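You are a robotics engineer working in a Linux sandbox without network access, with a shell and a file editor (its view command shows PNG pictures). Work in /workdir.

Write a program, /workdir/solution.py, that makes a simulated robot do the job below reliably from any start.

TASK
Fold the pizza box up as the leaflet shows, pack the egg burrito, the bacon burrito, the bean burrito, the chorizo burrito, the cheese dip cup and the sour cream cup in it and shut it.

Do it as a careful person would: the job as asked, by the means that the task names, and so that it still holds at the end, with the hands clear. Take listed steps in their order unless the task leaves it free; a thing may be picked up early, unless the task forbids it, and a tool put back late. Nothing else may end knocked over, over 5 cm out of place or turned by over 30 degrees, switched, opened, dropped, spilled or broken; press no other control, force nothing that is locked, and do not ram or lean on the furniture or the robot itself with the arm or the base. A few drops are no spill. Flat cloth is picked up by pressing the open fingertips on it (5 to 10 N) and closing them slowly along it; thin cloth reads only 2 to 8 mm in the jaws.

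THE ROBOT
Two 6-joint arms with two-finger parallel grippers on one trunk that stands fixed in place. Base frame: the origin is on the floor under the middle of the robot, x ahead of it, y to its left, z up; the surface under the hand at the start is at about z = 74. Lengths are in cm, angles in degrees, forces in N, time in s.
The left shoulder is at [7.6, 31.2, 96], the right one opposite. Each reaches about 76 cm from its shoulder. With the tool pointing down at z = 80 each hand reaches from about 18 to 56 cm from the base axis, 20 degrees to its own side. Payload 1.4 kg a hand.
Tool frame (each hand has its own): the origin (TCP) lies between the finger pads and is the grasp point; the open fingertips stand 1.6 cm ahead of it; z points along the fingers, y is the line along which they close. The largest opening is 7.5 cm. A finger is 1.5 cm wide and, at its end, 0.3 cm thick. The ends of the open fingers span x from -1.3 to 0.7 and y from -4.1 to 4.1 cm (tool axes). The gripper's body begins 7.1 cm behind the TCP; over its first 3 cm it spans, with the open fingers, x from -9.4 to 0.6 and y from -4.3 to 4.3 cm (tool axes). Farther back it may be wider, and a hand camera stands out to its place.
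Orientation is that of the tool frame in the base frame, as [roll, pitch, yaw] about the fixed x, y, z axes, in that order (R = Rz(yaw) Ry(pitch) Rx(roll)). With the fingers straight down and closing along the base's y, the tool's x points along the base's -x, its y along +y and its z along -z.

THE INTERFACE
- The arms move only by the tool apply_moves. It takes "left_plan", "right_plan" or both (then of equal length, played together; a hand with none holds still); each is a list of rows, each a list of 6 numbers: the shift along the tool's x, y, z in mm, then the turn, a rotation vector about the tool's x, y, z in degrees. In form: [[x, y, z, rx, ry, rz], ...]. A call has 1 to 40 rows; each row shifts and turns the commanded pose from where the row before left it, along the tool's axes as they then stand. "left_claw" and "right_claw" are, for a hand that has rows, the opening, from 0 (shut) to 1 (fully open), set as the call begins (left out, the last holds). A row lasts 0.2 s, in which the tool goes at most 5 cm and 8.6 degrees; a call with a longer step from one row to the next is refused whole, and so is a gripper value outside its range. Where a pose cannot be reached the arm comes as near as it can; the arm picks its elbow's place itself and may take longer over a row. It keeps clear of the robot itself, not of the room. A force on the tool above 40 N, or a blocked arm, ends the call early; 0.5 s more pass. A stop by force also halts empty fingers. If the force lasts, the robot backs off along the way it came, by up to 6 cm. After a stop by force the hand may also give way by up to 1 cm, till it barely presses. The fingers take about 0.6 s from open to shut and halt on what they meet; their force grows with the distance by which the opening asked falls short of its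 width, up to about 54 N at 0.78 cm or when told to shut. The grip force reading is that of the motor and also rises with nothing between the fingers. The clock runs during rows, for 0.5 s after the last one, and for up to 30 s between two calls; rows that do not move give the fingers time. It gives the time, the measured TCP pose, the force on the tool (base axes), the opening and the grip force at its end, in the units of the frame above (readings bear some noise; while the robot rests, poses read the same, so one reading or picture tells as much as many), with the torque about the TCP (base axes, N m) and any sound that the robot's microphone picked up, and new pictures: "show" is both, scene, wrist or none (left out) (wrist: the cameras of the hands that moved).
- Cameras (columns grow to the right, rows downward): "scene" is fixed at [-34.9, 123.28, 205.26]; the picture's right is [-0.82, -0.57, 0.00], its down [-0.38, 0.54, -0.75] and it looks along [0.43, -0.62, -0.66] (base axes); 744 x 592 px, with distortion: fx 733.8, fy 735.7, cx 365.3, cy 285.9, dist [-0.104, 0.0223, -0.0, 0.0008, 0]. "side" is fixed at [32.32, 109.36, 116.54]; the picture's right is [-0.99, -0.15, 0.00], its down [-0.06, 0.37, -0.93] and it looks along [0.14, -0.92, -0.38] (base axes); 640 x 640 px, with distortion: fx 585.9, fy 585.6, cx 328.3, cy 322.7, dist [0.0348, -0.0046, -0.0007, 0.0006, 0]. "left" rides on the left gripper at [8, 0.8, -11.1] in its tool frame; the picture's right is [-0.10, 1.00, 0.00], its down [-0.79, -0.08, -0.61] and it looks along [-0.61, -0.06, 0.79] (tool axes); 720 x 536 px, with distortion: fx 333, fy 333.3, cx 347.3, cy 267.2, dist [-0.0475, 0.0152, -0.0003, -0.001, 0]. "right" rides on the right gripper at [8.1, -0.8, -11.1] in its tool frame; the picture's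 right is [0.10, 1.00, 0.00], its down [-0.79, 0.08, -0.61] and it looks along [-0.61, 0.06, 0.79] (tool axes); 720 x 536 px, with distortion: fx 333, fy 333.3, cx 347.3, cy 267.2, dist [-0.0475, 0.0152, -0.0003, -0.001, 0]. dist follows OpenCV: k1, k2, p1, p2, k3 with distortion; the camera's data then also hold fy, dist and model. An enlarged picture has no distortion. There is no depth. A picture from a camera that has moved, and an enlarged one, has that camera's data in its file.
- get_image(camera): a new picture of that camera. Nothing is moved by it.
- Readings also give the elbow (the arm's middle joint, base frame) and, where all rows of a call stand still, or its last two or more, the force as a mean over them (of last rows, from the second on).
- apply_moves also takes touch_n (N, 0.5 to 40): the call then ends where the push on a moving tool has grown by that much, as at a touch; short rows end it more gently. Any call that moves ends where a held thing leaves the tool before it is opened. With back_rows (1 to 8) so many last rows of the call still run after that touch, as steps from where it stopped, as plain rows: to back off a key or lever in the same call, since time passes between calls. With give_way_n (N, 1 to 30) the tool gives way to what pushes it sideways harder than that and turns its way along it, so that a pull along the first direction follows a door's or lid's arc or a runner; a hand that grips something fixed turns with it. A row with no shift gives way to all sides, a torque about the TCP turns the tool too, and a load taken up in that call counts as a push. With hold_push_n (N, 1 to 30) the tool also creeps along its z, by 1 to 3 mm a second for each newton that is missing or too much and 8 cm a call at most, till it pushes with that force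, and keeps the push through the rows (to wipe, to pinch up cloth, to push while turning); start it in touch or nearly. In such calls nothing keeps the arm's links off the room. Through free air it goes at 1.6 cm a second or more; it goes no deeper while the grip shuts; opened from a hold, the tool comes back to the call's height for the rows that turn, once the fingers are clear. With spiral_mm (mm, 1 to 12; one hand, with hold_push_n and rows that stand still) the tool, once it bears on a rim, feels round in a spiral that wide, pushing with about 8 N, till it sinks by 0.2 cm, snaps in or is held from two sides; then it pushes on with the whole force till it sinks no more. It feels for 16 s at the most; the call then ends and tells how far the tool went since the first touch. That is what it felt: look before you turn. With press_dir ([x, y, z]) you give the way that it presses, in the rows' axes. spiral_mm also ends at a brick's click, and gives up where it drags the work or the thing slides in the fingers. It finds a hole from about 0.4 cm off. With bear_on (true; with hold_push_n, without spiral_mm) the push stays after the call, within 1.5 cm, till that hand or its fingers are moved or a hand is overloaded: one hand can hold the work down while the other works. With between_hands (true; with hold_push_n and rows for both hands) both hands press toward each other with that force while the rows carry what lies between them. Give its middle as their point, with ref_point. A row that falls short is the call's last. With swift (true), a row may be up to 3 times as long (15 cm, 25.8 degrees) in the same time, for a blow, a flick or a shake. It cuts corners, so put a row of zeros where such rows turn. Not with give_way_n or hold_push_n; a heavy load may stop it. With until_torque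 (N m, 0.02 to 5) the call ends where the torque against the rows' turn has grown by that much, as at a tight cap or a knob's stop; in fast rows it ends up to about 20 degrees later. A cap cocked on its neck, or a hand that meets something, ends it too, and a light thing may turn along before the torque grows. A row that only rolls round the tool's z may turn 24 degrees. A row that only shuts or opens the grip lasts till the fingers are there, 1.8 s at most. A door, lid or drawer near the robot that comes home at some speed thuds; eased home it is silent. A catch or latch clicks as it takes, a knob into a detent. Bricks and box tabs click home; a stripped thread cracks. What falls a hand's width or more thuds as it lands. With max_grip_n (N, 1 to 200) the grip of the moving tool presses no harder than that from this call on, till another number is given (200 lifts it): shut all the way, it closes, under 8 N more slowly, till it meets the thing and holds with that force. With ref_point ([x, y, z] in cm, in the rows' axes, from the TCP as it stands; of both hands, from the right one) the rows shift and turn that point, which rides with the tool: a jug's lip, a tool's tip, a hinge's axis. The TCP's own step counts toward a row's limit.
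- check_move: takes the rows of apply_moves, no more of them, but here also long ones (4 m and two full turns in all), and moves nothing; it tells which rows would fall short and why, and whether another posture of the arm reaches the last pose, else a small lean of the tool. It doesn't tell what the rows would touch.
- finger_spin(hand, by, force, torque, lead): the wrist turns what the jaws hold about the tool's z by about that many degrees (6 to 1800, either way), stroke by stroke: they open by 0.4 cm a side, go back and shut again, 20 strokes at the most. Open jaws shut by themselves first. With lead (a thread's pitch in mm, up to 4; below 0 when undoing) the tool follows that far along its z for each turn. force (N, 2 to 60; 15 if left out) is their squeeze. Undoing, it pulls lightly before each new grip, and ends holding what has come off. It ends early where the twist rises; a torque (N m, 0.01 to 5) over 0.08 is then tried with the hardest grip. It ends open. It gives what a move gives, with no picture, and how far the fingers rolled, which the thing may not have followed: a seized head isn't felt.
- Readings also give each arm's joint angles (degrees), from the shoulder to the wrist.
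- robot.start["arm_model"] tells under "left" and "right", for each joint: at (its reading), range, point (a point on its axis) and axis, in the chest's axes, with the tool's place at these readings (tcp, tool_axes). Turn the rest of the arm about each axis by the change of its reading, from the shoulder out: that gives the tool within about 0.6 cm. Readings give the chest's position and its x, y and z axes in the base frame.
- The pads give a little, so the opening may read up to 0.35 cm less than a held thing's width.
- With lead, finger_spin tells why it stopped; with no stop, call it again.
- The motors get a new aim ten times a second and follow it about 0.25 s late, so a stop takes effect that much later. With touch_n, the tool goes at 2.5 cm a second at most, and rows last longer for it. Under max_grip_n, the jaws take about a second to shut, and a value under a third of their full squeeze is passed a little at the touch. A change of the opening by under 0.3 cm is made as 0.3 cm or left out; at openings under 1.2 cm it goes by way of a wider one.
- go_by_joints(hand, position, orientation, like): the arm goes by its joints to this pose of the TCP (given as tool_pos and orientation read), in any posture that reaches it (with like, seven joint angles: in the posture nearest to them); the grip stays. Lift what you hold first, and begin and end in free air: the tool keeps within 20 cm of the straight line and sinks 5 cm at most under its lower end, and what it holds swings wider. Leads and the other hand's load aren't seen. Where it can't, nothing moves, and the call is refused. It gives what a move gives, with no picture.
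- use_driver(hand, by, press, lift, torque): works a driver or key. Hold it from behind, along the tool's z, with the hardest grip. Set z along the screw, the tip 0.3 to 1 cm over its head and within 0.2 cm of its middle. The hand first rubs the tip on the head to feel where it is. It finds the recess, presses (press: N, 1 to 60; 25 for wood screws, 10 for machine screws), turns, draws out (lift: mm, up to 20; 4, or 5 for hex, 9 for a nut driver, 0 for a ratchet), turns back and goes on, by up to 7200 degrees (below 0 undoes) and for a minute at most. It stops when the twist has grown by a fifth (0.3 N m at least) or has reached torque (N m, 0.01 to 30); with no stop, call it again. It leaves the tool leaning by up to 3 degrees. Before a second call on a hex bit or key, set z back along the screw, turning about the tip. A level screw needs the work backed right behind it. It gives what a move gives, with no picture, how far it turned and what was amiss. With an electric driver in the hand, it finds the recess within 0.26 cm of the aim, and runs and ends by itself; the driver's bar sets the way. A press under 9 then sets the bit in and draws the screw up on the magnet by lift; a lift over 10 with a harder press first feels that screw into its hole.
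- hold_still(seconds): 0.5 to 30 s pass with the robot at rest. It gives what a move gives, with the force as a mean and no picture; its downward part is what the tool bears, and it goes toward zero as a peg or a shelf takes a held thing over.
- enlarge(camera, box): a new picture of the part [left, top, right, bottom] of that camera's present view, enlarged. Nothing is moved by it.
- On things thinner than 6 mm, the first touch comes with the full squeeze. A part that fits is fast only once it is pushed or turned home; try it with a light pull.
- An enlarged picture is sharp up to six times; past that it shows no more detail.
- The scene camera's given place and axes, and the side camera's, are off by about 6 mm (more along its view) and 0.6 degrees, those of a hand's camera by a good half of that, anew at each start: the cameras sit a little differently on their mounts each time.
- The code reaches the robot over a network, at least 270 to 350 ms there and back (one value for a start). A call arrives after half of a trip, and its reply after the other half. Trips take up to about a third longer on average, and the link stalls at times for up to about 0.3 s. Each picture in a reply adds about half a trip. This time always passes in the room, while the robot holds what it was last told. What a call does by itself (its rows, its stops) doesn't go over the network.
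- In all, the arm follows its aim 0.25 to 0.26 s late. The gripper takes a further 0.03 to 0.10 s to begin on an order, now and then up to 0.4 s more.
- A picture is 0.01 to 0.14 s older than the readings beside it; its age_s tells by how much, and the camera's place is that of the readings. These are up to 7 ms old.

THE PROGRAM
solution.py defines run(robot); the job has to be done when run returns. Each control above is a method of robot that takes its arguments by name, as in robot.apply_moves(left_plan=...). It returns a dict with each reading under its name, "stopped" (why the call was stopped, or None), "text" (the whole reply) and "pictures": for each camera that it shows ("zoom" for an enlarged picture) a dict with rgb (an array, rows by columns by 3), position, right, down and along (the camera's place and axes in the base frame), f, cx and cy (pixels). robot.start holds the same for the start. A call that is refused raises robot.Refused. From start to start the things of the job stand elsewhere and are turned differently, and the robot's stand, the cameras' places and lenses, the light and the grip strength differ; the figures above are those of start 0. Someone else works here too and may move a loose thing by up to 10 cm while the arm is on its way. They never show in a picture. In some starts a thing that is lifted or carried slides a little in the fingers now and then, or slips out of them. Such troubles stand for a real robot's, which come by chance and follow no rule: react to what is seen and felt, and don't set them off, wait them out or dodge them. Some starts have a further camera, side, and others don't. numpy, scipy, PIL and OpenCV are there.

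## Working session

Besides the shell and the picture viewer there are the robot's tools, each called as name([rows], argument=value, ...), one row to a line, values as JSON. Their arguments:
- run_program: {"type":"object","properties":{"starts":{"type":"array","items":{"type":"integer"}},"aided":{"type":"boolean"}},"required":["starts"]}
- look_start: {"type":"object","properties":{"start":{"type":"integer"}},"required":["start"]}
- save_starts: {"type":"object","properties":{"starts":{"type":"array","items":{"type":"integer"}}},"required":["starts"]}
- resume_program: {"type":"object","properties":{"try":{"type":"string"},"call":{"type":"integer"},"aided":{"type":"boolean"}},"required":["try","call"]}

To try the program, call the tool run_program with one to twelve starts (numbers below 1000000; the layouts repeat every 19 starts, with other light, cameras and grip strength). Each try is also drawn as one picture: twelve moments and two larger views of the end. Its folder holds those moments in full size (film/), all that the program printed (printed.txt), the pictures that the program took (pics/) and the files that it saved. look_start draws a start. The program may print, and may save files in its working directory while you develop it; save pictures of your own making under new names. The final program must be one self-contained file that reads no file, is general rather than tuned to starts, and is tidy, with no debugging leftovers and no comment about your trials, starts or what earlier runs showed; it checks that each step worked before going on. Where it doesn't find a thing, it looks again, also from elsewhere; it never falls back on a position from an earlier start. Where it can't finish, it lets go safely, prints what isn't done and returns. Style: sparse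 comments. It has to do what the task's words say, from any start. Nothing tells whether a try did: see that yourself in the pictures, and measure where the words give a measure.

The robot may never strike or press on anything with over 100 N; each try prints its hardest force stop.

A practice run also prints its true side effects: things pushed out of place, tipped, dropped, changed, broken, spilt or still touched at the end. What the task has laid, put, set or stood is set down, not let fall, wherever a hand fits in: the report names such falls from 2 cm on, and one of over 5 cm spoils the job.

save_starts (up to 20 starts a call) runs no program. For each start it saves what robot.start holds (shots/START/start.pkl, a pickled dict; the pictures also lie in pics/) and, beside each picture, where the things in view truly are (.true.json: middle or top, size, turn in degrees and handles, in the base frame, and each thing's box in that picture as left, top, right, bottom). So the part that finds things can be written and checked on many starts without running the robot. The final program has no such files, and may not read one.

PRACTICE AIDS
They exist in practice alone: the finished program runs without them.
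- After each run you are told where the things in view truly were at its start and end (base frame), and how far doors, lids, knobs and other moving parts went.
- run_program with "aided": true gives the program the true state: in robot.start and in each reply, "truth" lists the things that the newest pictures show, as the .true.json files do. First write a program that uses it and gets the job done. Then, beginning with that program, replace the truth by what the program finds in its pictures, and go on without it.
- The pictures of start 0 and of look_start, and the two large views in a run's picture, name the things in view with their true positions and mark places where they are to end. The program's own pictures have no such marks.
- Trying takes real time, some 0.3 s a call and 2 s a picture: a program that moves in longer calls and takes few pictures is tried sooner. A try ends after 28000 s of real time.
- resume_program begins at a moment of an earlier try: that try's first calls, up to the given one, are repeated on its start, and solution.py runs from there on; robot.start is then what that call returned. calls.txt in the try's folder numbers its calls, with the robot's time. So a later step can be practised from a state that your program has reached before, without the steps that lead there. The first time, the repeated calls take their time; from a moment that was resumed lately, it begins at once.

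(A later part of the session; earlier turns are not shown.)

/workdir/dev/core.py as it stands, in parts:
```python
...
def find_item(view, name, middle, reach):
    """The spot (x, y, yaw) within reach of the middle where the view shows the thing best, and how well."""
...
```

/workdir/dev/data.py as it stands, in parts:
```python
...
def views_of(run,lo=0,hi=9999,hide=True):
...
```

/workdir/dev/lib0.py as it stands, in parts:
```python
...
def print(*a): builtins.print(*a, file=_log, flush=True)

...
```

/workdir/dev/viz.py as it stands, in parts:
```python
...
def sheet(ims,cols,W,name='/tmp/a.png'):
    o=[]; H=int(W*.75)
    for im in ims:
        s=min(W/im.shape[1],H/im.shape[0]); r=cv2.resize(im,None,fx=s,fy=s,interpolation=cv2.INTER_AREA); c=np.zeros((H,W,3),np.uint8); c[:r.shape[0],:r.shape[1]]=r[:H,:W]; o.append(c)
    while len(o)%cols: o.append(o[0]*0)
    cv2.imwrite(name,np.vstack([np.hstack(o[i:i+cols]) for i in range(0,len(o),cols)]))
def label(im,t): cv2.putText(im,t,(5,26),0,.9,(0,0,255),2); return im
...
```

```bash
cd /workdir; cat dev/src/7_tray.py; cat dev/aid.py
```

```text
# ---------------------------------------------------------------- folding the tray

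WALL = 5.55
HEEL = np.array([-9.4, 0, -7.1])
FLAT_SPOT, TRAY_SPOT = np.array([38, 0, 0.]), np.array([39, -11, 0.])


def near_spots(spot, *changes):
    return spot + np.column_stack(grid(*changes))


class Tray(Hands):
    """The leaflet's steps up to the locked front wall."""

    def wedge_plan(self, arm, wall):
        along, sign, lean = grid((0, -3.5, 3.5, -7, 7), (1, -1), range(-30, 31, 5))
        crease = self.frames_of(wall, [0])[0]
        hands = Astride(arm, crease @ pose(np.outer(along, U)), sign, lean)
        steps = ((4, 6.4, -12, 0), (.3, 6.4, -12, 3), (0, 5.85, -3, 25), (0, 5.5, 18, 24), (0, 5.2, 45, 9), (0, 0, 0, 8), (0, 0, 45, 5))
        ways = np.stack([hands.pose(UP * high, width, roll) for high, width, roll, _ in steps], 1)
        spots = np.stack([hands.finger(step[1]) for step in steps], 1)
        overhang = np.maximum(1.5 - self.inland(at(hands.crease, V * (WALL + 1))), 0)
        cost = abs(lean) * .05 + abs(along) * .1 + overhang * 10 + 30 * (overhang > .7)
        best, score = self.choose(arm, ways, cost, np.outer([step[3] for step in steps], -UP), spots,
                                  others=[], opening=5., skip=[wall, 'base'])
        return score, Astride(arm, crease @ pose(U * along[best]), sign[best], lean[best])

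    def catch_edge(self, hand):
        """Bring the outer fingertip against the wall's edge and press both down. Gives the roll at which they bear alike."""
        arm, width, point = hand.arm, WALL + .9, np.array([0, WALL + .95, -CARD])
        outer = Astride(arm, hand.crease, hand.sign, hand.lean, True)
        self.travel(arm, outer.pose(point + UP * 4, width, -12), width)
        hand.crease = outer.crease = self.aim(arm, hand.crease)
        self.move(arm, outer.pose(point + UP * 1.2, width, -12), 3)
        point[:2] += .7 * (point - outer.point())[:2]
        self.move(arm, [outer.pose(point - UP * .7, width, -12), outer.loaded(point - UP * .4, width, -12, 3)], (6, 2))
        point, inward = outer.point(), 2.5
        for rows in (6, 3, 3, 3):
            self.move(arm, outer.loaded(point - V * 1.8, width, -12, 3, inward), rows)
            moved = (point - outer.point())[1]
            if moved > 1.5:
                break
            inward += min(1.2, (2 - moved) * 1.2)
        roll, outer_bore = -6., False
        point = outer.point() + width * (UP * sin(6) - V)
        for rows in (8, *[1] * 11):
            self.move(arm, hand.loaded(point, width, roll, 25, 2, 0), rows)
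            twist = hand.sign * arm.twist[0]
            if twist > -.1 and outer_bore:
                break
            outer_bore |= twist < -.3
            if roll < -17:
                raise Failed('the outer finger found nothing to bear on')
            change = -2. if not outer_bore else 1.2 if twist < -.55 else .5
            roll += change
            point -= UP * sin(change) * width / 2
        return point, roll - max(0, twist - .1)

    def wedge(self, hand):
        """Raise a flat wall: pin its crease with one finger and lever its edge up with the other, then pinch and fold it."""
        arm = hand.arm
        point, level = self.catch_edge(hand)
        self.move(arm, hand.loaded(point, WALL + .7, level, 25, 2, 0), 4, 0, 7)
        point, width, roll = hand.point(point), arm.opening, 27
        self.move(arm, [hand.loaded(point, width, level, 25, 3, .1), hand.loaded(point + V * .2, width - .2, level + 3, 25, 4),
                        hand.loaded(point + V * (width - WALL), WALL, level + roll, 24, 3)], (3, 5, 8), 0, 15)
        home = point[1]
        for width, squeeze in ((7.2, 17), *[(6.2, 24)] * 4):
            point = hand.point(point)
            back = V * np.clip(point[1] - home + roll / 40, 0, 2.5)
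            self.move(arm, [hand.loaded(point - back, width, level + roll, 14, -1), hand.loaded(point - back, width, level - 2, 20)],
                      (2, roll // 7 + 1), width, 200)
            point = hand.point(point)
            self.move(arm, hand.loaded(point, 5.4, level, 23), 3, 0, squeeze)
            if arm.opening < 1.5:
                break
            if arm.opening > 5.6:
                point = hand.point(point)
                self.move(arm, hand.loaded(point + V * .4, 5.3, level, 23, 1), 3, 5., 200)
            point, width, roll = hand.point(point), arm.opening + .25, 45
            self.move(arm, [hand.loaded(point, width, level + 18, 21), hand.loaded(point, width, level + roll, 14, -1)], (5, 7), 0, squeeze)
            if arm.grip < 4 or arm.opening < 3.9:
                break
        self.move(arm, hand.loaded(hand.point(point), 0, level + 45, 12), 4, 0, 40)
        point = hand.point(point)
        self.move(arm, [hand.loaded(point, 0, level + 49, 5), hand.pose(point, 0, level)], (4, 8))
        self.lift_off(arm, 5.5)

    def side_wall(self):
        """Raise one of the side walls that still lie flat."""
        def plan():
            plans = [(*self.wedge_plan(arm, wall), wall) for wall in lying for arm in self.arms]
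            return max(plans, key=lambda one: min(one[0], 0) + .2 * one[0] + (one[2] == SIDES[0]))

        lying = [wall for wall in SIDES if self.angle(wall) < 50]
        yaws = (0, 10, -10) if len(lying) == 1 else self.spot[2:]
        self.arrange(lambda: plan()[0], near_spots(FLAT_SPOT, (0, -2.5, 2.5, -5, 5, 7, 9), (0, -4), yaws))
        score, hand, wall = plan()
        self.viable(hand.arm, (score, None))
        self.park(self.other(hand.arm))
        self.wedge(hand)
        self.expect(wall, 40)
        self.inspect(hand.arm, wall)

    def square_up(self, panels):
        """Overfold side walls or front ears while the other hand holds the card down."""
        arm, holder = self.right, self.left
        alongs, newtons = ((7, 9, 13.4, 19), 25) if panels[0] in SIDES else ((19, 25, 13.4), 14)
        way_of, fold = (self.sweep_way, self.overfold) if panels[0] in SIDES else (self.pinch_way, self.pinch_fold)
        self.arrange(lambda: min(way_of(arm, panel, [])[0] for panel in panels), near_spots(FLAT_SPOT, (0, -2.5, 2.5), (0, -4, 4), (0, 8, -8)))
        sweeps = [T for panel in panels for T in way_of(arm, panel, [])[1][1::2]]
        swept = [block for angle in (105, 130, 155) for block in self.panel_blocks(
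            ['base', *FRONT, *LID], np.where(np.isin(NAMES, panels), angle, self.angles))]
        plan = self.press_way(holder, alongs, newtons, sweeps, swept)
        self.park(arm)
        self.press(holder, plan, newtons)
        for panel in panels:
            fold(arm, panel)
        self.lift_off(holder)
        self.park(holder)
        self.inspect(arm, *panels)

    def front_way(self, arm, steps, alongs, leans, outer):
        """A hand across the front crease, and its way through the steps: outward, up, opening, roll, force outward and up."""
        along, sign, lean = grid(alongs, (1, -1), leans)
        crease = self.frames_of('front', [0])[0]
        hands = Astride(arm, crease @ pose(np.outer(along, U)), sign, lean, outer)
        ways = np.stack([hands.pose((0, out, up), width, -roll) for out, up, width, roll, *_ in steps], 1)
        spots = np.stack([hands.finger(step[2]) for step in steps], 1)
        forces = np.array([(0, *step[4:]) for step in steps]) @ rot(crease).T
        best, score = self.choose(arm, ways, abs(lean) * .04, forces, spots, others=[], opening=6., skip=FRONT + FRONT_EARS * (not outer), free=6)
        return score, arm.pushing(ways[best], forces, spots[best])

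    def hold_side(self, holder, avoid, moves=()):
        return self.grip_wall(holder, self.wall_way(holder, SIDES, (5, 8), moves, list(avoid)))

    def front_wall(self):
        """Tip the blank to get a finger under the front wall, and raise it."""
        arm, holder = self.right, self.left
        steps = [(15, 7, 7, 45, 0, 0), (13.4, 1.6, 7, 45, 0, 0), (9.8, 1.6, 7, 45, -1.5, 0)]
        steps += [(radius * cos(angle), radius * sin(angle), 7, 45, -along * cos(angle) - across * sin(angle), across * cos(angle) - along * sin(angle))
                  for angle, radius, along, across in ((20, 9.5, 1, 2.5), (30, 8.8, .7, 3), (40, 8, .5, 3.5), (55, 7.3, 0, 4),
                                                       (70, 6.9, 0, 4.5), (82, 6.7, 0, 4.5), (91, 6.7, 0, 4.5))]
        way = self.viable(arm, self.front_way(arm, steps + [(9, 6.2, 7, 45, 0, 0), (14, 9, 7, 45, 0, 0)], (0,), range(-30, 31, 10), True))
        self.park(arm)
        grip = self.hold_side(holder, way[3::3], [pose(UP * 6)])
        self.travel(arm, way[0], 7.)
        way = self.aim(arm, way)
        self.move(arm, way[1], 4)
        self.move(holder, pose(UP * 6) @ grip, 6)
        self.move(arm, way[2], 6)
        self.move(holder, [grip, holder.pushing(grip, -UP * 12)], (6, 5))
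        self.move(arm, way[3:-2], 4)
        self.move(arm, way[-2:], (6, 2))
        self.expect('front', 46)
        self.lift_off(holder, 4.)
        self.park(holder)
        self.inspect(arm, *FRONT)

    def over_steps(self):
        """Steps for the inner finger that stands the front wall up and rolls the inner wall over into the tray."""
        def step(front, fold, newtons):
            out, up = 5.8 * cos(front) + 4.6 * cos(front + fold), 5.8 * sin(front) + 4.6 * sin(front + fold)
            return (out - .3, up, np.interp(fold, (105, 150), (6.6, 4.5)), 15 - max(fold - 90, 0) * .15,
                    -newtons * sin(front + fold), newtons * cos(front + fold))

        front, fold = self.angle('front'), min(self.angle('top') + self.angle('inner'), 90)
        steps = [step(*x) for x in zip(np.linspace(front - 16, 88, 4), [fold] * 4, (0, 1, 2, 3))]
        steps += [step(90, angle, 4.7) for angle in np.linspace(fold + 15, 150, 9)]
        return [(steps[0][0] + 2, steps[0][1] + 5, *steps[0][2:]), *steps]

    def roll_way(self, arm):
        return self.front_way(arm, self.over_steps() + [(-.8, 2.2, .9, 0, 0, 0)], (5.5,), (24,), False)

    def roll_over(self, arm):
        """Roll the inner wall down into the tray. Gives the pose for pinching it on."""
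        for _ in range(4):
            way = self.viable(arm, self.roll_way(arm))
            self.travel(arm, way[0], 6.6)
            way = self.aim(arm, way)
            for part, opening in ((slice(1, -4), 6.6), (slice(-4, -2), 5.6), (slice(-2, -1), 4.5)):
                self.move(arm, way[part], 3, opening)
            if at(arm.pose, TIP)[2] < TABLE + 4.4:
                return way[-1]
            # While its creases are stiff it lands on the ears; they get out of its way once the wall has sprung back.
            self.move(arm, way[[-5, -7, -9, 3, 2, 1]], 3, 6.6)
            self.move(arm, way[0])
            for panel, angle in zip(FRONT, (54, 35, 14)):
                self.expect(panel, angle)
        raise Failed('the inner wall does not go down')

    def lock_front(self):
        """Roll the inner wall over the ears, pinch it on, and press its tabs into their slots with the heel of the hand."""
        arm, holder = self.right, self.left
        self.arrange(lambda: self.roll_way(arm)[0], near_spots(FLAT_SPOT, (0, -2.5, 2.5), (0, -4), (0, 8, -8)))
        way = self.viable(arm, self.roll_way(arm))
        self.park(arm)
        self.press(holder, self.press_way(holder, (13.4, 19, 25), 20, list(way[4::3])), 20)
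        pinch, self.clicks = self.roll_over(arm), 0
        seat = pose(UP * (TABLE + 5.7 - at(pinch, HEEL)[2])) @ pinch
        for most in (23, 26, 28):
            self.move(arm, pinch, 8, 0, 25)
            self.move(arm, pinch, 5, .75, 200)
            for newtons in (8, 16, most):
                self.move(arm, arm.within(arm.pushing(seat, -UP * newtons, HEEL)), 5)
            self.set_grip(arm, 2.)
            if self.clicks > 1:
                break
        self.lift_off(arm, 4.)
        for panel in FRONT:
            self.expect(panel, 90)
        self.lift_off(holder)
        self.park(holder)
        self.inspect(arm, *FRONT)
"""practice harness: logging, truth, resume"""
import sys,pickle,glob,time,builtins,copy,traceback
sys.path.insert(0,'/workdir/dev')
import core
from core import *
np.set_printoptions(suppress=True,precision=1,linewidth=200)
TN={'far side':'right side','near side':'left side','far front ear':'right front ear','far back ear':'right back ear','near front ear':'left front ear','near back ear':'left back ear','front':'front wall','top':'wall top','inner':'inner wall','back':'back wall','lid':'lid','far wing':'right lid wing','near wing':'left lid wing','flap':'lid flap'}
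SHORT={n:''.join(w[0] for w in n.split()) if ' ' in n else n for n in NAMES}
_log=open('log.txt','w'); _txt=open('text.txt','w')
def log(*a): builtins.print(*a,file=_log,flush=True)
core.print=lambda *a,**k:(log('PRINT',*a),builtins.print(*a,**k))
def fmt(angles,least=1.5): return ' '.join(f'{SHORT[n]}={a:.0f}' for n,a in zip(NAMES,angles) if abs(a)>least)
class Spy:
    def __init__(s,robot):
        s.r=robot; s.start=robot.start; s.Refused=robot.Refused; s.n=0; s.truth={}; s.fresh=set(); s.take(robot.start); s.cell=None; s.t=robot.start['t']
    def take(s,r):
        if r.get('truth'): s.fresh={t['name'] for t in r['truth']}
        for t in r.get('truth') or []: s.truth[t['name']]=t
        s.t=r.get('t',getattr(s,'t',0)) or getattr(s,'t',0)
    def __getattr__(s,name):
        def call(**k):
            r=getattr(s.r,name)(**k); s.n+=1; s.last=r; s.take(r); builtins.print('#',s.n,name,r['text'],file=_txt,flush=True)
            if name=='apply_moves':
                extra=[l for l in r['text'].split('\n') if l and not l.startswith(('left_','right_','t:','chest','head','left joints','right joints','stops so far'))]
                if extra: log('   TXT',s.n,extra)
            return r
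        return call
    def state(s):
        t=s.truth.get('pizza box')
        if not t: return None,None
        return np.array([*t['centre'][:2],74,0,0,t['yaw']],float),np.array([s.truth.get('pizza box '+TN.get(n,''),{}).get('now',0) for n in NAMES],float)
    def items(s): return {n:np.array([*t['centre'][:2],t.get('yaw',0)],float) for n,t in s.truth.items() if n in SIZES}
class Logged:
    most={}; peek_cam=None; show=None; quiet=False; tag=''; peek=(); mute=0
    def __init__(s,robot,resume=None):
        s.spy=Spy(robot); s.old=None
        if robot.start['t']>0:
            for f in sorted(glob.glob('/workdir/runs/*/state.pkl'))[::-1]:
                S=[]; fh=open(f,'rb')
                try:
                    while 1: S.append(pickle.load(fh))
                except EOFError: pass
                c=[x for x in S if x[0]<=robot.start['t']+.06]
                if c and robot.start['t']-c[-1][0]<8 and all(norm(robot.start[b.name+'_tool_pos']-pos(b.reading))<.3 for b in c[-1][2]['arms']):
                    s.old=c[-1]; log('resumed from',f,c[-1][1]); break
            else: log('resumed without state')
        super().__init__(s.spy); s.spy.cell=s
        if s.old:
            for a,b in zip(s.arms,s.old[2]['arms']): b.__dict__={**a.__dict__,**b.__dict__}
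            s.__dict__.update(s.old[2])
        s.spy.n+=resume or 0
        s.fh=open('state.pkl','wb')
    def take_over(s,arm):
        if not s.old or hasattr(s,'fh'): super().take_over(arm)
    def save(s):
        pickle.dump((s.spy.t,s.spy.n,{k:v for k,v in s.__dict__.items() if k not in('robot','spy','fh','tag','quiet','old','mute','peek','seen','most','peek_cam','show')}),s.fh); s.fh.flush()
    def move(s,arm,*a,**k):
        ok=super().move(arm,*a,**k); s.save(); f=sys._getframe(1); names=[]
        while f and len(names)<2: names.append(f'{f.f_code.co_name}:{f.f_lineno}'); f=f.f_back
        if s.peek and names[0].split(':')[0] in s.peek: cam=s.peek_cam or arm.name; s.robot.get_image(camera=cam); s.record(cam,s.spy.last['pictures'][cam]); s.save(); names[0]+=' ['+s.brief()+']'
        if not s.quiet:
            B=inverse(s.box) if s.place is not None else np.eye(4)
            log(f"#{s.spy.n} {'<'.join(names)} {arm.name[0]} tip={at(B@arm.pose,TIP)} F={rot(B)@arm.force()} w={arm.opening:.2f} g={arm.grip:.0f}"+('' if ok else ' STOP'))
        return ok
    def brief(s):
        pl,an=s.spy.state(); t=s.spy.truth['pizza box']
        return f"{pl[[0,1,5]]} t{t['tilt']} "+fmt([a if 'pizza box '+TN.get(n,'') in s.spy.fresh and (not s.show or n in s.show) else 0 for n,a in zip(NAMES,an)])
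    def record(s,camera,picture,**more):
        arm=getattr(s,camera,None); p=dict(picture); p['rgb']=cv2.imencode('.jpg',p['rgb'],[cv2.IMWRITE_JPEG_QUALITY,97,cv2.IMWRITE_JPEG_SAMPLING_FACTOR,cv2.IMWRITE_JPEG_SAMPLING_FACTOR_444])[1]
        pickle.dump(dict(n=s.spy.n,camera=camera,picture=p,reading=arm and arm.reading,shift=arm and arm.shift,opening=arm and arm.opening,force=arm and arm.force(),truth=s.spy.state(),fresh=s.spy.fresh,items=s.spy.items(),raw=s.spy.truth.get('pizza box'),**more),open(f'look_{s.spy.n:04d}.pkl','wb'))
def load(run,pat='*'):
    for f in sorted(glob.glob(f'/workdir/runs/{run}*/look_{pat}.pkl')):
        d=pickle.load(open(f,'rb')); d['picture']['rgb']=cv2.imdecode(d['picture']['rgb'],1); d['file']=f; yield d
class J(Logged,Job):
    def view(s,arm):
        v=super().view(arm); s.seen=s.spy.n; s.both=getattr(s,'both',set())|s.spy.fresh
        s.record(arm.name,s.spy.last['pictures'][arm.name],place=None if s.place is None else s.place.copy(),angles=s.angles.copy(),firm=s.firm,known=dict(s.items),arms=copy.deepcopy(s.arms)); s.save(); return v
    def true_text(s):
        pl,an=s.spy.state()
        if pl is None: return ''
        an=[a if 'pizza box '+TN.get(n,'') in s.spy.fresh else 0 for n,a in zip(NAMES,an)]
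        return f" | TRUE {pl[[0,1,5]]} t{s.spy.truth['pizza box']['tilt']} {fmt(an)}"
    def match(s,*a):
        f=super().match(*a); s.fitted=[(int(x.agree),int(x.disagree)) for x in f]; return f
    def aim(s,arm,way,*a):
        try: return super().aim(arm,way,*a)
        finally: s.save(); log(f'#{s.seen} AIM {arm.name[0]} {s.fitted} {s.spot} b={arm.bias} {fmt(s.angles)}'+s.true_text())
    def inspect(s,arm,*panels):
        s.both=set(); n=s.spy.n; before=(s.place.copy(),s.angles.copy()); super().inspect(arm,*panels); s.spy.fresh=s.both; s.save()
        pickle.dump((n,s.spy.n,panels,before,s.spy.state(),s.both),open(f'insp_{s.spy.n:04d}.pkl','wb'))
        log(f'#{s.seen} LOOK {arm.name[0]} {s.fitted} {s.spot} b={arm.bias} {fmt(s.angles)}'+s.true_text())
    def tune(s,views):
        ok=super().tune(views); log('TUNE',ok,len(views),s.spot,*[f'{a.offsets} {a.shift} {a.white*100}' for a in s.arms],s.true_text()); return ok
    def confirm(s,name,guess,*a):
        ok=super().confirm(name,guess,*a); log(f'#{s.seen} CONFIRM',name,ok,guess,s.items.get(name),'| TRUE',s.spy.items().get(name)); s.save(); return ok
    def choose(s,arm,ways,*a,**k):
        b,sc=super().choose(arm,ways,*a,**k); f=sys._getframe(1)
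        if f.f_code.co_name=='pick_way': f=f.f_back
        if s.mute or f.f_code.co_name in('park','watch','overlook') and sc>-20: return b,sc
        R=rot(ways[b,min(1,ways.shape[1]-1)]); log(f'   choose {f.f_code.co_name} {arm.name[0]} {sc:.1f} z={np.round(R[:,2],2).tolist()} x={np.round(R[:,0],2).tolist()}'); return b,sc
    def best_spot(s,*a):
        s.mute=1; r=super().best_spot(*a); s.mute=0; log('   spot',r); return r
    def transfer_plan(s,name,*a):
        r=super().transfer_plan(name,*a); log(f'   transfer {name} {r[1].name} {r[0]:.1f} from {s.items[name]} to {r[3]}'); return r
    def achieve(s,what,missing,step,*a,**k):
        def logged():
            log(f'STEP {what} #{s.spy.n} t={s.spy.t:.0f} cpu={time.process_time():.0f}'); count[0]+=1
            if count[0]>s.most.get(what.split()[0],99): raise KeyboardInterrupt(what)
            step()
        count=[0]
        return super().achieve(what,missing,logged,*a,**k)
    def stages(s,*names):
        try:
            for n in names: log(f'STAGE {n} #{s.spy.n} t={s.spy.t:.0f}'); getattr(s,n)()
            log(f'ALLDONE #{s.spy.n} t={s.spy.t:.0f} cpu={time.process_time():.0f}')
        except (Failed,KeyboardInterrupt) as e: log('GAVE UP',e,f'#{s.spy.n}'); builtins.print('gave up',e)
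        except Exception: log('CRASH',traceback.format_exc()); builtins.print(traceback.format_exc()[-400:])
```

```bash
cd /workdir; cat dev/m; cat dev/lg; cat dev/data.py; dev/lg 078_start0 600:660 'STEP|LOOK|AIM|PRINT|TXT|STOP|GAVE|CONFIRM|transfer|choose|take' | cut -c1-200 | head -40
```

```text
#!/usr/bin/env python3
# usage: m [run] [first:last] [cols] [width]  -> /tmp/a.png from look_*.pkl
import sys,glob,pickle,cv2,numpy as np
sys.path.insert(0,'/workdir/dev')
from viz import sheet,label
a=sys.argv[1:]+[None]*4
d=sorted(glob.glob(f'/workdir/runs/{a[0] if a[0] not in(None,"-") else ""}*'))[-1]
lo,hi=map(int,(a[1] or '0:9999').split(':')); ims=[]
for f in sorted(glob.glob(d+'/look_*.pkl')):
    n=int(f[-8:-4])
    if lo<=n<=hi:
        x=pickle.load(open(f,'rb')); ims.append(label(np.ascontiguousarray(cv2.imdecode(x['picture']['rgb'],1)[...,::-1]),f"{n} {x['camera'][0]}"))
sheet(ims,int(a[2] or 4),int(a[3] or 360)); print(d,len(ims))
#!/usr/bin/env python3
# usage: lg run_startN [lo:hi] [regex to keep] [regex to drop]
import sys,re,glob
a=sys.argv[1:]+['']*3
lo,hi=map(int,(a[1] or '0:99999').split(':'))
for d in sorted(glob.glob('/workdir/runs/'+a[0]),key=lambda d:(d.split('_')[0],int(re.findall(r'\d+',d)[-1]))):
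    print('==',d.split('/')[-1]); n=0
    for l in open(d+'/log.txt'):
        m=re.match(r'#(\d+)',l) or re.match(r'(?:STEP|STAGE).*#(\d+)',l)
        if m: n=int(m.group(1))
        if lo<=n<=hi and re.search(a[2] or '.',l) and not re.search(a[3] or r'^#\d+ travel(?!.*STOP)',l):
            l=re.sub(r'\[ +','[',l.rstrip()); l=re.sub(r' +',' ',l); l=re.sub(r':\d+','',l); print(l[:260])
"""recorded views with truth"""
import sys,glob,pickle,copy; sys.path.insert(0,'/workdir/dev')
from viz import *
import core
def states(run):
    S=[]; fh=open(f'/workdir/runs/{run}/state.pkl','rb')
    try:
        while 1: S.append(pickle.load(fh))
    except EOFError: return S
def last_state(run): return states(run)[-1]
def views_of(run,lo=0,hi=9999,hide=True):
    leaf=last_state(run)[2]['leaflet']
    fs=sorted(glob.glob(f'/workdir/runs/{run}/look_*.pkl')); last=None
    for f in fs[::-1]:
        last=pickle.load(open(f,'rb'))
        if 'arms' in last: break
    for f in fs:
        if not lo<=int(f[-8:-4])<=hi: continue
        d=pickle.load(open(f,'rb'))
        if 'arms' not in d: continue
        d['picture']['rgb']=cv2.imdecode(d['picture']['rgb'],1)
        for a,b in zip(d['arms'],last['arms']): a.offsets,a.shift,a.white=b.offsets,b.shift,b.white
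        arm=[a for a in d['arms'] if a.name==d['camera']][0]
        v=View(d['picture'],arm)
        for e in d['arms']: v.hide(*e.balls(e.joints(e.pose)[0],e.opening))
        if leaf is not None and hide: v.hide(at(leaf[0],LEAFLET_BALLS),np.full(len(LEAFLET_BALLS),2.4))
        d['bgr']=np.ascontiguousarray(d['picture']['rgb'][...,::-1]); d['all']=last['items']
        yield v,d
== 078_start0
#605 LOOK r [(324, 9), (279, 7)] [39.2 -11.5 0.8] b=[-0. 0. 0.1] fs=90 ns=90 ffe=90 fbe=93 nfe=90 nbe=87 front=90 top=90 inner=90 back=22 lid=2 fw=90 nw=95 flap=54 | TRUE [39.1 -11.3 1. ] t0 ns=89 ffe
STEP packing the bean burrito #605 t=1529 cpu=177
 transfer bean burrito right -0.7 from [69.3 -12.5 29.2] to [36.3 -13.2 0.8]
#609 CONFIRM bean burrito True [69.3 -12.5 29.2] [69.1 -12.2 24. ] | TRUE [68.9 -12.2 -152. ]
PRINT packing the bean burrito: the bean burrito has moved
#616 LOOK r [(324, 8), (406, 15)] [39. -11.3 0.7] b=[0. -0. 0.] fs=90 ns=90 ffe=90 fbe=93 nfe=90 nbe=87 front=90 top=90 inner=90 back=22 lid=2 fw=90 nw=95 flap=54 | TRUE [39.1 -11.3 1. ] t0 ns=89 ffe=
STEP packing the bean burrito #616 t=1564 cpu=181
 transfer bean burrito right -1.2 from [69.1 -12.2 24. ] to [36.1 -13.1 0.7]
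#620 CONFIRM bean burrito True [69.1 -12.2 24. ] [69.4 -12.3 26.3] | TRUE [68.9 -12.2 -152. ]
PRINT packing the bean burrito: the bean burrito has moved
#627 LOOK r [(327, 9), (283, 7)] [39.2 -11.5 0.7] b=[-0. 0. 0.1] fs=90 ns=90 ffe=90 fbe=93 nfe=90 nbe=87 front=90 top=90 inner=90 back=22 lid=2 fw=91 nw=96 flap=54 | TRUE [39.1 -11.3 1. ] t0 ns=89 ffe
STEP packing the bean burrito #627 t=1595 cpu=184
 transfer bean burrito right -1.3 from [69.4 -12.3 26.3] to [36.3 -13.2 0.7]
#631 CONFIRM bean burrito True [69.4 -12.3 26.3] [69. -12.8 24.6] | TRUE [68.9 -12.2 -152. ]
PRINT packing the bean burrito: the bean burrito has moved
#638 LOOK r [(328, 11), (401, 15)] [39. -11.3 0.7] b=[0. -0. 0.] fs=90 ns=90 ffe=90 fbe=93 nfe=90 nbe=87 front=90 top=90 inner=90 back=22 lid=2 fw=90 nw=96 flap=54 | TRUE [39.1 -11.3 1. ] t0 ns=89 ffe
STEP packing the bean burrito #638 t=1630 cpu=188
 transfer bean burrito right -0.9 from [69. -12.8 24.6] to [36.1 -13.1 0.7]
#642 CONFIRM bean burrito True [69. -12.8 24.6] [69.6 -12.7 25.5] | TRUE [68.9 -12.2 -152. ]
PRINT packing the bean burrito: the bean burrito has moved
#649 LOOK r [(327, 9), (282, 6)] [39.2 -11.5 0.7] b=[-0. 0. 0.1] fs=90 ns=90 ffe=90 fbe=93 nfe=90 nbe=87 front=90 top=90 inner=90 back=22 lid=2 fw=90 nw=96 flap=54 | TRUE [39.1 -11.3 1. ] t0 ns=89 ffe
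GAVE UP packing the bean burrito #649
```

```bash
cd /workdir; sed -n '1,/^def likeness/p' dev/src/2_vision.py
```

```text
# ---------------------------------------------------------------- pictures

class View:
    """A picture from a hand's camera."""

    def __init__(self, picture, arm):
        axes = np.column_stack([picture['right'], picture['down'], picture['along']])
        self.arm, self.reading, self.opening = arm, arm.reading, arm.opening
        self.given = inverse(arm.reading) @ pose(picture['position'], Rotation.from_matrix(axes).as_matrix())
        self.locate()
        self.focus = np.array([picture['f'], picture.get('fy') or picture['f']])
        self.middle = np.array([picture['cx'], picture['cy']])
        self.dist = np.zeros(5) if picture.get('dist') is None else np.asarray(picture['dist'], float)
        smooth = cv2.GaussianBlur(np.asarray(picture['rgb'], np.float32), (0, 0), .9) + 4
        self.light = np.log(smooth.mean(2))
        self.light -= np.percentile(self.light[::8, ::8], 85)
        self.warmth = np.log(smooth[..., 0] / smooth[..., 2])
        green = np.log(smooth[..., 1] ** 2 / (smooth[..., 0] * smooth[..., 2]))
        rough = cv2.GaussianBlur(np.minimum(np.hypot(*np.gradient(self.light)), .08), (0, 0), 2.5)
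        self.looks = np.stack([self.warmth, green, self.light, rough], -1).astype(np.float16)

    def locate(self):
        self.tool, self.mount = self.arm.true(self.reading), pose(self.arm.shift) @ self.given

    def hide(self, middles, radii):
        height, width = self.light.shape
        rays = unit(self.rays(np.stack(np.meshgrid(np.arange(2., width, 4), np.arange(2., height, 4)), -1)))
        middles = at(inverse(self.camera()), middles)
        ahead = middles[:, 2] > radii
        hidden = (rays @ middles[ahead].T > np.sqrt(norm(middles[ahead]) ** 2 - radii[ahead] ** 2)).any(-1)
        self.looks[cv2.resize(hidden.astype(np.uint8), (width, height), interpolation=cv2.INTER_NEAREST) > 0] = np.nan

    def sample(self, points):
        """Warmth, greenness, light and roughness at the points; NaN where they are not in view."""
        local = at(inverse(self.camera()), points)
        pixels = self.pixels(local)
        seen = self.inside(pixels, 1) & (local[..., 2] > 3)
        x, y = np.moveaxis(np.where(seen[..., None], pixels + .5, 0).astype(int), -1, 0)
        return np.moveaxis(np.where(seen[..., None], self.looks[y, x] - self.arm.white, np.nan), -1, 0)

    def card(self, points):
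        """1 where card is seen, -1 where the table is, and 0 where neither."""
        warmth, green, light, _ = self.sample(points)
        return np.where((light > -.85) & (warmth < .8) & (abs(green) < .5), np.clip((warmth - .17) / .1, -1, 1), 0)

    def camera(self, error=np.zeros(6)):
        return self.tool @ small_pose(error) @ self.mount

    def pixels(self, p):
        """Where points in the camera's frame appear."""
        xy = np.clip(p[..., :2] / np.maximum(p[..., 2:], 1e-3), -1.6, 1.6)
        x, y, r2 = xy[..., 0], xy[..., 1], (xy ** 2).sum(-1)
        k1, k2, p1, p2, k3 = self.dist[:5]
        skew = np.stack([2 * p1 * x * y + p2 * (r2 + 2 * x * x), p1 * (r2 + 2 * y * y) + 2 * p2 * x * y], -1)
        return (xy * (1 + r2 * (k1 + r2 * (k2 + r2 * k3)))[..., None] + skew) * self.focus + self.middle

    def rays(self, pixels):
        ray = np.concatenate([(pixels - self.middle) / self.focus, np.ones_like(pixels[..., :1], float)], -1)
        for _ in range(6):
            ray[..., :2] += (pixels - self.pixels(ray)) / self.focus
        return ray

    def inside(self, pixels, rim=3):
        return ((pixels > rim) & (pixels < np.array(self.light.shape[::-1]) - 1 - rim)).all(-1)

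    @staticmethod
    def read(image, pixels):
        pixels = pixels.astype(np.float32)
        return cv2.remap(image, pixels[..., 0], pixels[..., 1], cv2.INTER_LINEAR, borderMode=cv2.BORDER_REPLICATE)


def small_pose(error):
    return pose(error[..., 3:], turn(error[..., :3], 1.))


def edge_samples(step=.45):
    panel, point, along = [], [], []
    for i, outline in enumerate(OUTLINES):
        for a, b in zip(outline, np.roll(outline, -1, 0)):
            count = max(1, round(norm(b - a) / step))
            for share in (np.arange(count) + .5) / count:
                panel.append(i)
                point.append([*(a + (b - a) * share), 0])
                along.append([*unit(b - a), 0])
    return np.array(panel), np.array(point), np.array(along)


EDGE_PANEL, EDGE_POINT, EDGE_ALONG = edge_samples()
# A state is: the camera's error (6), the box's x, y, z, its tilts and yaw, and the panels' angles.
ERROR, PLACE, ANGLES = slice(0, 6), slice(6, 12), slice(12, None)


def box_pose(place):
    return pose(place[..., :3], turn(UP, place[..., 5]) @ turn(U, place[..., 3]) @ turn(V, place[..., 4]))


def place_of(spot):
    return np.array([spot[0], spot[1], TABLE, 0, 0, spot[2]], float)


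def frames_in_camera(view, state):
    box = inverse(view.camera(state[..., ERROR])) @ box_pose(state[..., PLACE])
    return box[..., None, :, :] @ panel_frames(state[..., ANGLES])


def card_depth(frames, rays, eyes=np.zeros((1, 3))):
    """How far along each ray from its eye it meets card, in lengths of the ray."""
    depth = np.full(len(rays), np.inf)
    for back, outline in zip(inverse(frames), OUTLINES):
        eye, way = at(back, eyes), rays @ rot(back).T
        far = -eye[:, 2] / np.where(abs(way[:, 2]) < 1e-9, 1e-9, way[:, 2])
        offset = (eye + way * far[:, None])[:, None, :2] - outline
        side = unit(np.roll(outline, -1, 0) - outline)
        within = (side[:, 0] * offset[..., 1] - side[:, 1] * offset[..., 0] > -.05).all(1)
        depth = np.where(within & (far > 0), np.minimum(depth, far), depth)
    return depth


def outline_in_view(view, frames):
    """The edge samples that stand against the background: panel, point on it, pixel and outward direction."""
    own = frames[EDGE_PANEL]
    point = at(own, EDGE_POINT)
    across = unit(np.cross(spin(rot(own), EDGE_ALONG), point))
    across *= np.sign((across * spin(rot(own), np.cross(EDGE_ALONG, UP))).sum(1))[:, None]
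    local = EDGE_POINT + UP * CARD * np.sign((across * own[:, :3, 2]).sum(1))[:, None]
    point = at(own, local)
    pixel = view.pixels(point)
    tangent = unit(view.pixels(point + .1 * spin(rot(own), EDGE_ALONG)) - pixel)
    normal = tangent[:, ::-1] * [1, -1]
    normal *= np.sign((normal * (view.pixels(point + .1 * across) - pixel)).sum(1))[:, None]
    free = np.isinf(card_depth(frames, point + .12 * across)) & np.isinf(card_depth(frames, point + .6 * across))
    keep = free & (point[:, 2] > 3) & view.inside(pixel)
    return EDGE_PANEL[keep], local[keep], pixel[keep], normal[keep]


def card_edges(view, pixel, normal, reach):
    """How much each place along the normals looks like the step from card to table, and whether it can be seen."""
    steps = np.arange(-reach - 2, reach + 3.)
    line = pixel[:, None] + normal[:, None] * steps[:, None]
    warmth, light = view.read(view.warmth, line), view.read(view.light, line)
    seen = view.inside(line[:, 4:]) & (light[:, 4:] > -.85)
    return np.clip((warmth[:, :-4] - warmth[:, 4:] - .1) / .25, 0, 2) * seen, seen


Fit = namedtuple('Fit', 'state doubt agree disagree')


def fit_box(view, start, spread, widths=(24, 16, 11, 7, 5, 3.5, 2.5, 2, 1.6)):
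    """The state near the start that lays the box's outline on the picture."""
    state, free = start.copy(), np.flatnonzero(spread)
    agree = disagree = 0
    normal_matrix = np.diag(spread[free] ** -2.)
    for width in widths:
        panel, local, pixel, normal = outline_in_view(view, frames_in_camera(view, state))
        if len(panel) < 10:
            break
        reach = int(width * 2.5) + 2
        steps = np.arange(-reach, reach + 1.)
        edge, seen = card_edges(view, pixel, normal, reach)
        peak = (edge ** .5 * np.exp(-.5 * (steps / width) ** 2)).argmax(1)
        near = edge ** 2 * (abs(steps - steps[peak, None]) <= 4)
        offset = near @ steps / (near.sum(1) + 1e-9)
        strength = np.minimum(np.sqrt(near.max(1)), 1)
        trials = np.tile(state, (len(free) + 1, 1))
        trials[np.arange(len(free)) + 1, free] += .02
        moved = view.pixels(at(frames_in_camera(view, trials)[:, panel], local))
        slope = ((moved[1:] - moved[0]) * normal).sum(-1).T / .02
        change = np.zeros(len(free))
        for _ in range(5):
            miss = offset - slope @ change
            weight = strength / (1 + (miss / width) ** 2) ** 2 / (width * 1.5) ** 2
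            normal_matrix = slope.T @ (slope * weight[:, None]) + np.diag(spread[free] ** -2.)
            change = np.linalg.solve(normal_matrix, slope.T @ (weight * offset) + (start - state)[free] / spread[free] ** 2)
        state[free] += change
        good = (strength > .3) & (abs(miss) < 2)
        agree, disagree = good.sum(), (~good & seen[:, reach]).sum()
    doubt = np.zeros((len(state), len(state)))
    doubt[np.ix_(free, free)] = np.linalg.inv(normal_matrix)
    return Fit(state, doubt, agree, disagree)


def mount_shift(view):
    """How far a hand's camera sits from its given place, from the two fingertips seen against the table."""
    tips = np.array([(.5, side * (view.opening / 2 + .18), 1.6) for side in (-1, 1)])
    seen = []
    for x, y in view.pixels(at(inverse(view.given), tips)).astype(int):
        patch = np.exp(view.light[y - 30:y + 40, x - 30:x + 30])
        ground, finger = np.median(patch[:12]), np.percentile(patch[-20:], 15)
        if finger > .6 * ground or patch[:12].min() < .75 * ground:
            return None
        rows, columns = np.nonzero(patch < (ground + finger) / 2)
        seen.append((x - 30 + columns[rows < rows.min() + 4].mean(), y - 30 + rows.min() - .5))
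    rays = unit(view.rays(np.array(seen)) @ rot(view.given).T)
    sideways = np.eye(3) - rays[:, :, None] * rays[:, None]
    shift = np.linalg.solve(sideways.sum(0) + .005 * np.eye(3), spin(sideways, tips - pos(view.given)).sum(0))
    return shift if norm(shift) < 1.6 else None


def summit(score, spots, steps):
    """The best of the spots (x, y, yaw), refined, and its score."""
    around = np.column_stack(grid(*[np.arange(-2, 3) if step else [0] for step in steps]))
    for scale in (.5, .2, .08, 0):
        scores = np.concatenate([score(flat(*part.T)[:, None]) for part in np.array_split(spots, len(spots) // 3000 + 1)])
        best = spots[scores > scores.max() - .01 * abs(scores.max()) - 1e-9].mean(0) if scale < .5 else spots[scores.argmax()]
        spots = best + around * steps * scale
    return best, scores.max()


CELL = .3
PATCH = np.column_stack(grid(range(-160, 160), range(-160, 160), [0])).reshape(320, 320, 3) * CELL
CORNERS = np.array([np.pad(np.pad(outline, ((0, 8 - len(outline)), (0, 0)), 'edge'), ((0, 0), (0, 1))) for outline in OUTLINES])


def cover_box(views, start, spread, random):
    """The box's place and angles, near the start, at which it hides most card and least table from the views."""
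    middle, free = np.array([*start[:2], TABLE]) + V * 6, np.flatnonzero(spread)
    eyes = [pos(view.camera()) for view in views]
    cards = [(view.card(PATCH + middle) * np.minimum(35 / norm(PATCH + middle - eye), 1) ** 2 * CELL ** 2).astype(np.float32)
             for view, eye in zip(views, eyes)]

    def costs(states):
        total = 2 * np.log1p(((states - start)[:, free] / spread[free]) ** 2).sum(1)
        corners = at((box_pose(states[:, :6])[:, None] @ panel_frames(states[:, 6:]))[:, :, None], CORNERS)
        for card, eye in zip(cards, eyes):
            ground = eye + (corners - eye) * (eye[2] - TABLE) / np.maximum(eye[2] - corners[..., 2:], 2)
            for i, outlines in enumerate((((ground - middle)[..., [1, 0]] / CELL + 160) * 16).astype(np.int32, order='C')):
                mask = np.zeros(card.shape, np.uint8)
                for outline in outlines:
                    cv2.fillConvexPoly(mask, outline, 1, shift=4)
                total[i] -= cv2.mean(card, mask)[0] * cv2.countNonZero(mask)
        return total

    pool = np.tile(start, (40, 1))
    pool[1:] += spread * random.normal(size=pool[1:].shape) * random.uniform(.5, 4, (39, 1))
    pool[:, 6:] = np.clip(pool[:, 6:], LEAST, 130)
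    cost = costs(pool)
    for _ in range(70):
        best, one, other = pool[np.argsort(cost)[random.integers(6, size=40)]], *pool[random.integers(40, size=(2, 40))]
        trials = np.where(random.random(pool.shape) < .7, pool + (best - pool + one - other) * random.uniform(.3, .9, (40, 1)), pool)
        jumps = spread * random.standard_cauchy(pool.shape) * (random.random(pool.shape) < .5 / len(free))
        trials = np.where(random.random(pool.shape) < .02, start, trials + np.clip(jumps, -10 * spread, 10 * spread))
        trials[:, 6:] = np.clip(trials[:, 6:], LEAST, 130)
        trial_cost = costs(trials)
        pool[trial_cost < cost], cost = trials[trial_cost < cost], np.minimum(cost, trial_cost)
    return pool[cost.argmin()]


LEAFLET = pose(R=turn(V, -60))
SKETCHES = np.array([(h, a, 0) for h in (22.6, 14.2) for a in (15.2, 5, -5.3, -15.6)] + [(5.2, a, 0) for a in (15.2, 2.5, -13.1)])


def find_leaflet(views):
    """The leaflet's foot from its eleven sketches, and how many of them the best view shows."""
    points = at(LEAFLET, (SKETCHES + np.array([0, 4.7, -4.7])[:, None, None] * V).reshape(-1, 3))

    def counts(T):
        warmth = np.array([view.sample(at(T, points))[0] for view in views]).reshape(len(views), -1, 3, len(SKETCHES))
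        return np.nansum(np.clip((warmth[:, :, 0] - warmth[:, :, 1:].max(2)) / .2, -.5, 1), -1)

    spots = np.column_stack(grid(np.arange(44, 88, 1.5), np.arange(-30, 31, 1.5), range(-30, 31, 5)))
    spot = summit(lambda T: counts(T).sum(0), spots, (1.5, 1.5, 5))[0]
    return spot, counts(flat(*spot)[None, None]).max()


# Warmth and greenness of each thing's colour.
TINTS = dict(zip(BURRITOS + CUPS, np.array([(1.15, .95), (.93, -.92), (-.16, 1.1), (1.2, .16), (1.1, .8), (-.05, .03)])))
LABEL = np.column_stack(grid((-1.9, -.7, .7, 1.9), (-1.1, 0, 1.1), [1.6]))
FOIL = np.column_stack(grid((2.8, 3.7, 4.6), (-1.2, 0, 1.2), [1.3]))
BESIDE = np.column_stack(grid((-4.5, -3, -1.5, 0, 1.5, 3, 4.5), (-2.7, 2.7), [0]))
RING = spin(turn(UP, np.arange(0, 360, 22.5)), U)


def tinted(name, warmth, green):
    along = (warmth * TINTS[name][0] + green * TINTS[name][1]) / norm(TINTS[name]) ** 2
    across = abs(warmth * TINTS[name][1] - green * TINTS[name][0]) / norm(TINTS[name]) ** 2
    return np.clip((along - .4) * 5, 0, 1) * np.clip((.4 * along - across) * 10, 0, 1)


def likeness(view, name, T):
```

```bash
cd /workdir; python3 - <<'EOF'
import sys,glob,pickle,cv2,numpy as np
sys.path.insert(0,'/workdir/dev')
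from data import *
from core import *
ims=[]
for run,lo,hi,name in (('078_start0',606,609,'bean burrito'),('078_start9',795,812,'sour cream cup'),('078_start14',735,748,'sour cream cup')):
    for v,d in list(views_of(run,lo,hi,False))[:3]:
        im=d['bgr'].copy(); t=d['items'].get(name)
        hid=np.isnan(v.looks[...,0]); im[hid]=im[hid]*.6+np.array([100,0,0])*.4
        s,l=find_item(v,name,d['known'].get(name,t),12)
        ims.append(label(im[...,::-1].copy(),f"{run[4:]} {d['n']} {np.round(s,1)} {l:.2f}"))
        print(run,d['n'],s,l,t)
sheet(ims,3,480)
EOF
```

```text
078_start0 607 [ 69.26 -12.54   0.  ] 0.0 [  68.9  -12.2 -152. ]
078_start0 609 [ 69.11 -12.28  24.6 ] 0.7538332432178789 [  68.9  -12.2 -152. ]
078_start9 796 [67.85 39.76  0.  ] 0.0 [65.9 39.5  2. ]
078_start9 799 [64.55 39.16  0.  ] 0.24785123463000308 [65.9 39.5  2. ]
078_start9 801 [68.   39.96  0.  ] 0.8979807014830218 [65.9 39.5  2. ]
078_start14 736 [65.44 22.94  0.  ] 0.09953105056914742 [  68.6   14.1 -143. ]
078_start14 738 [68.15 14.58  0.  ] 0.9615111919233414 [  68.6   14.1 -143. ]
078_start14 743 [68.15 14.58  0.  ] 0.0 [  68.6   14.1 -143. ]
```

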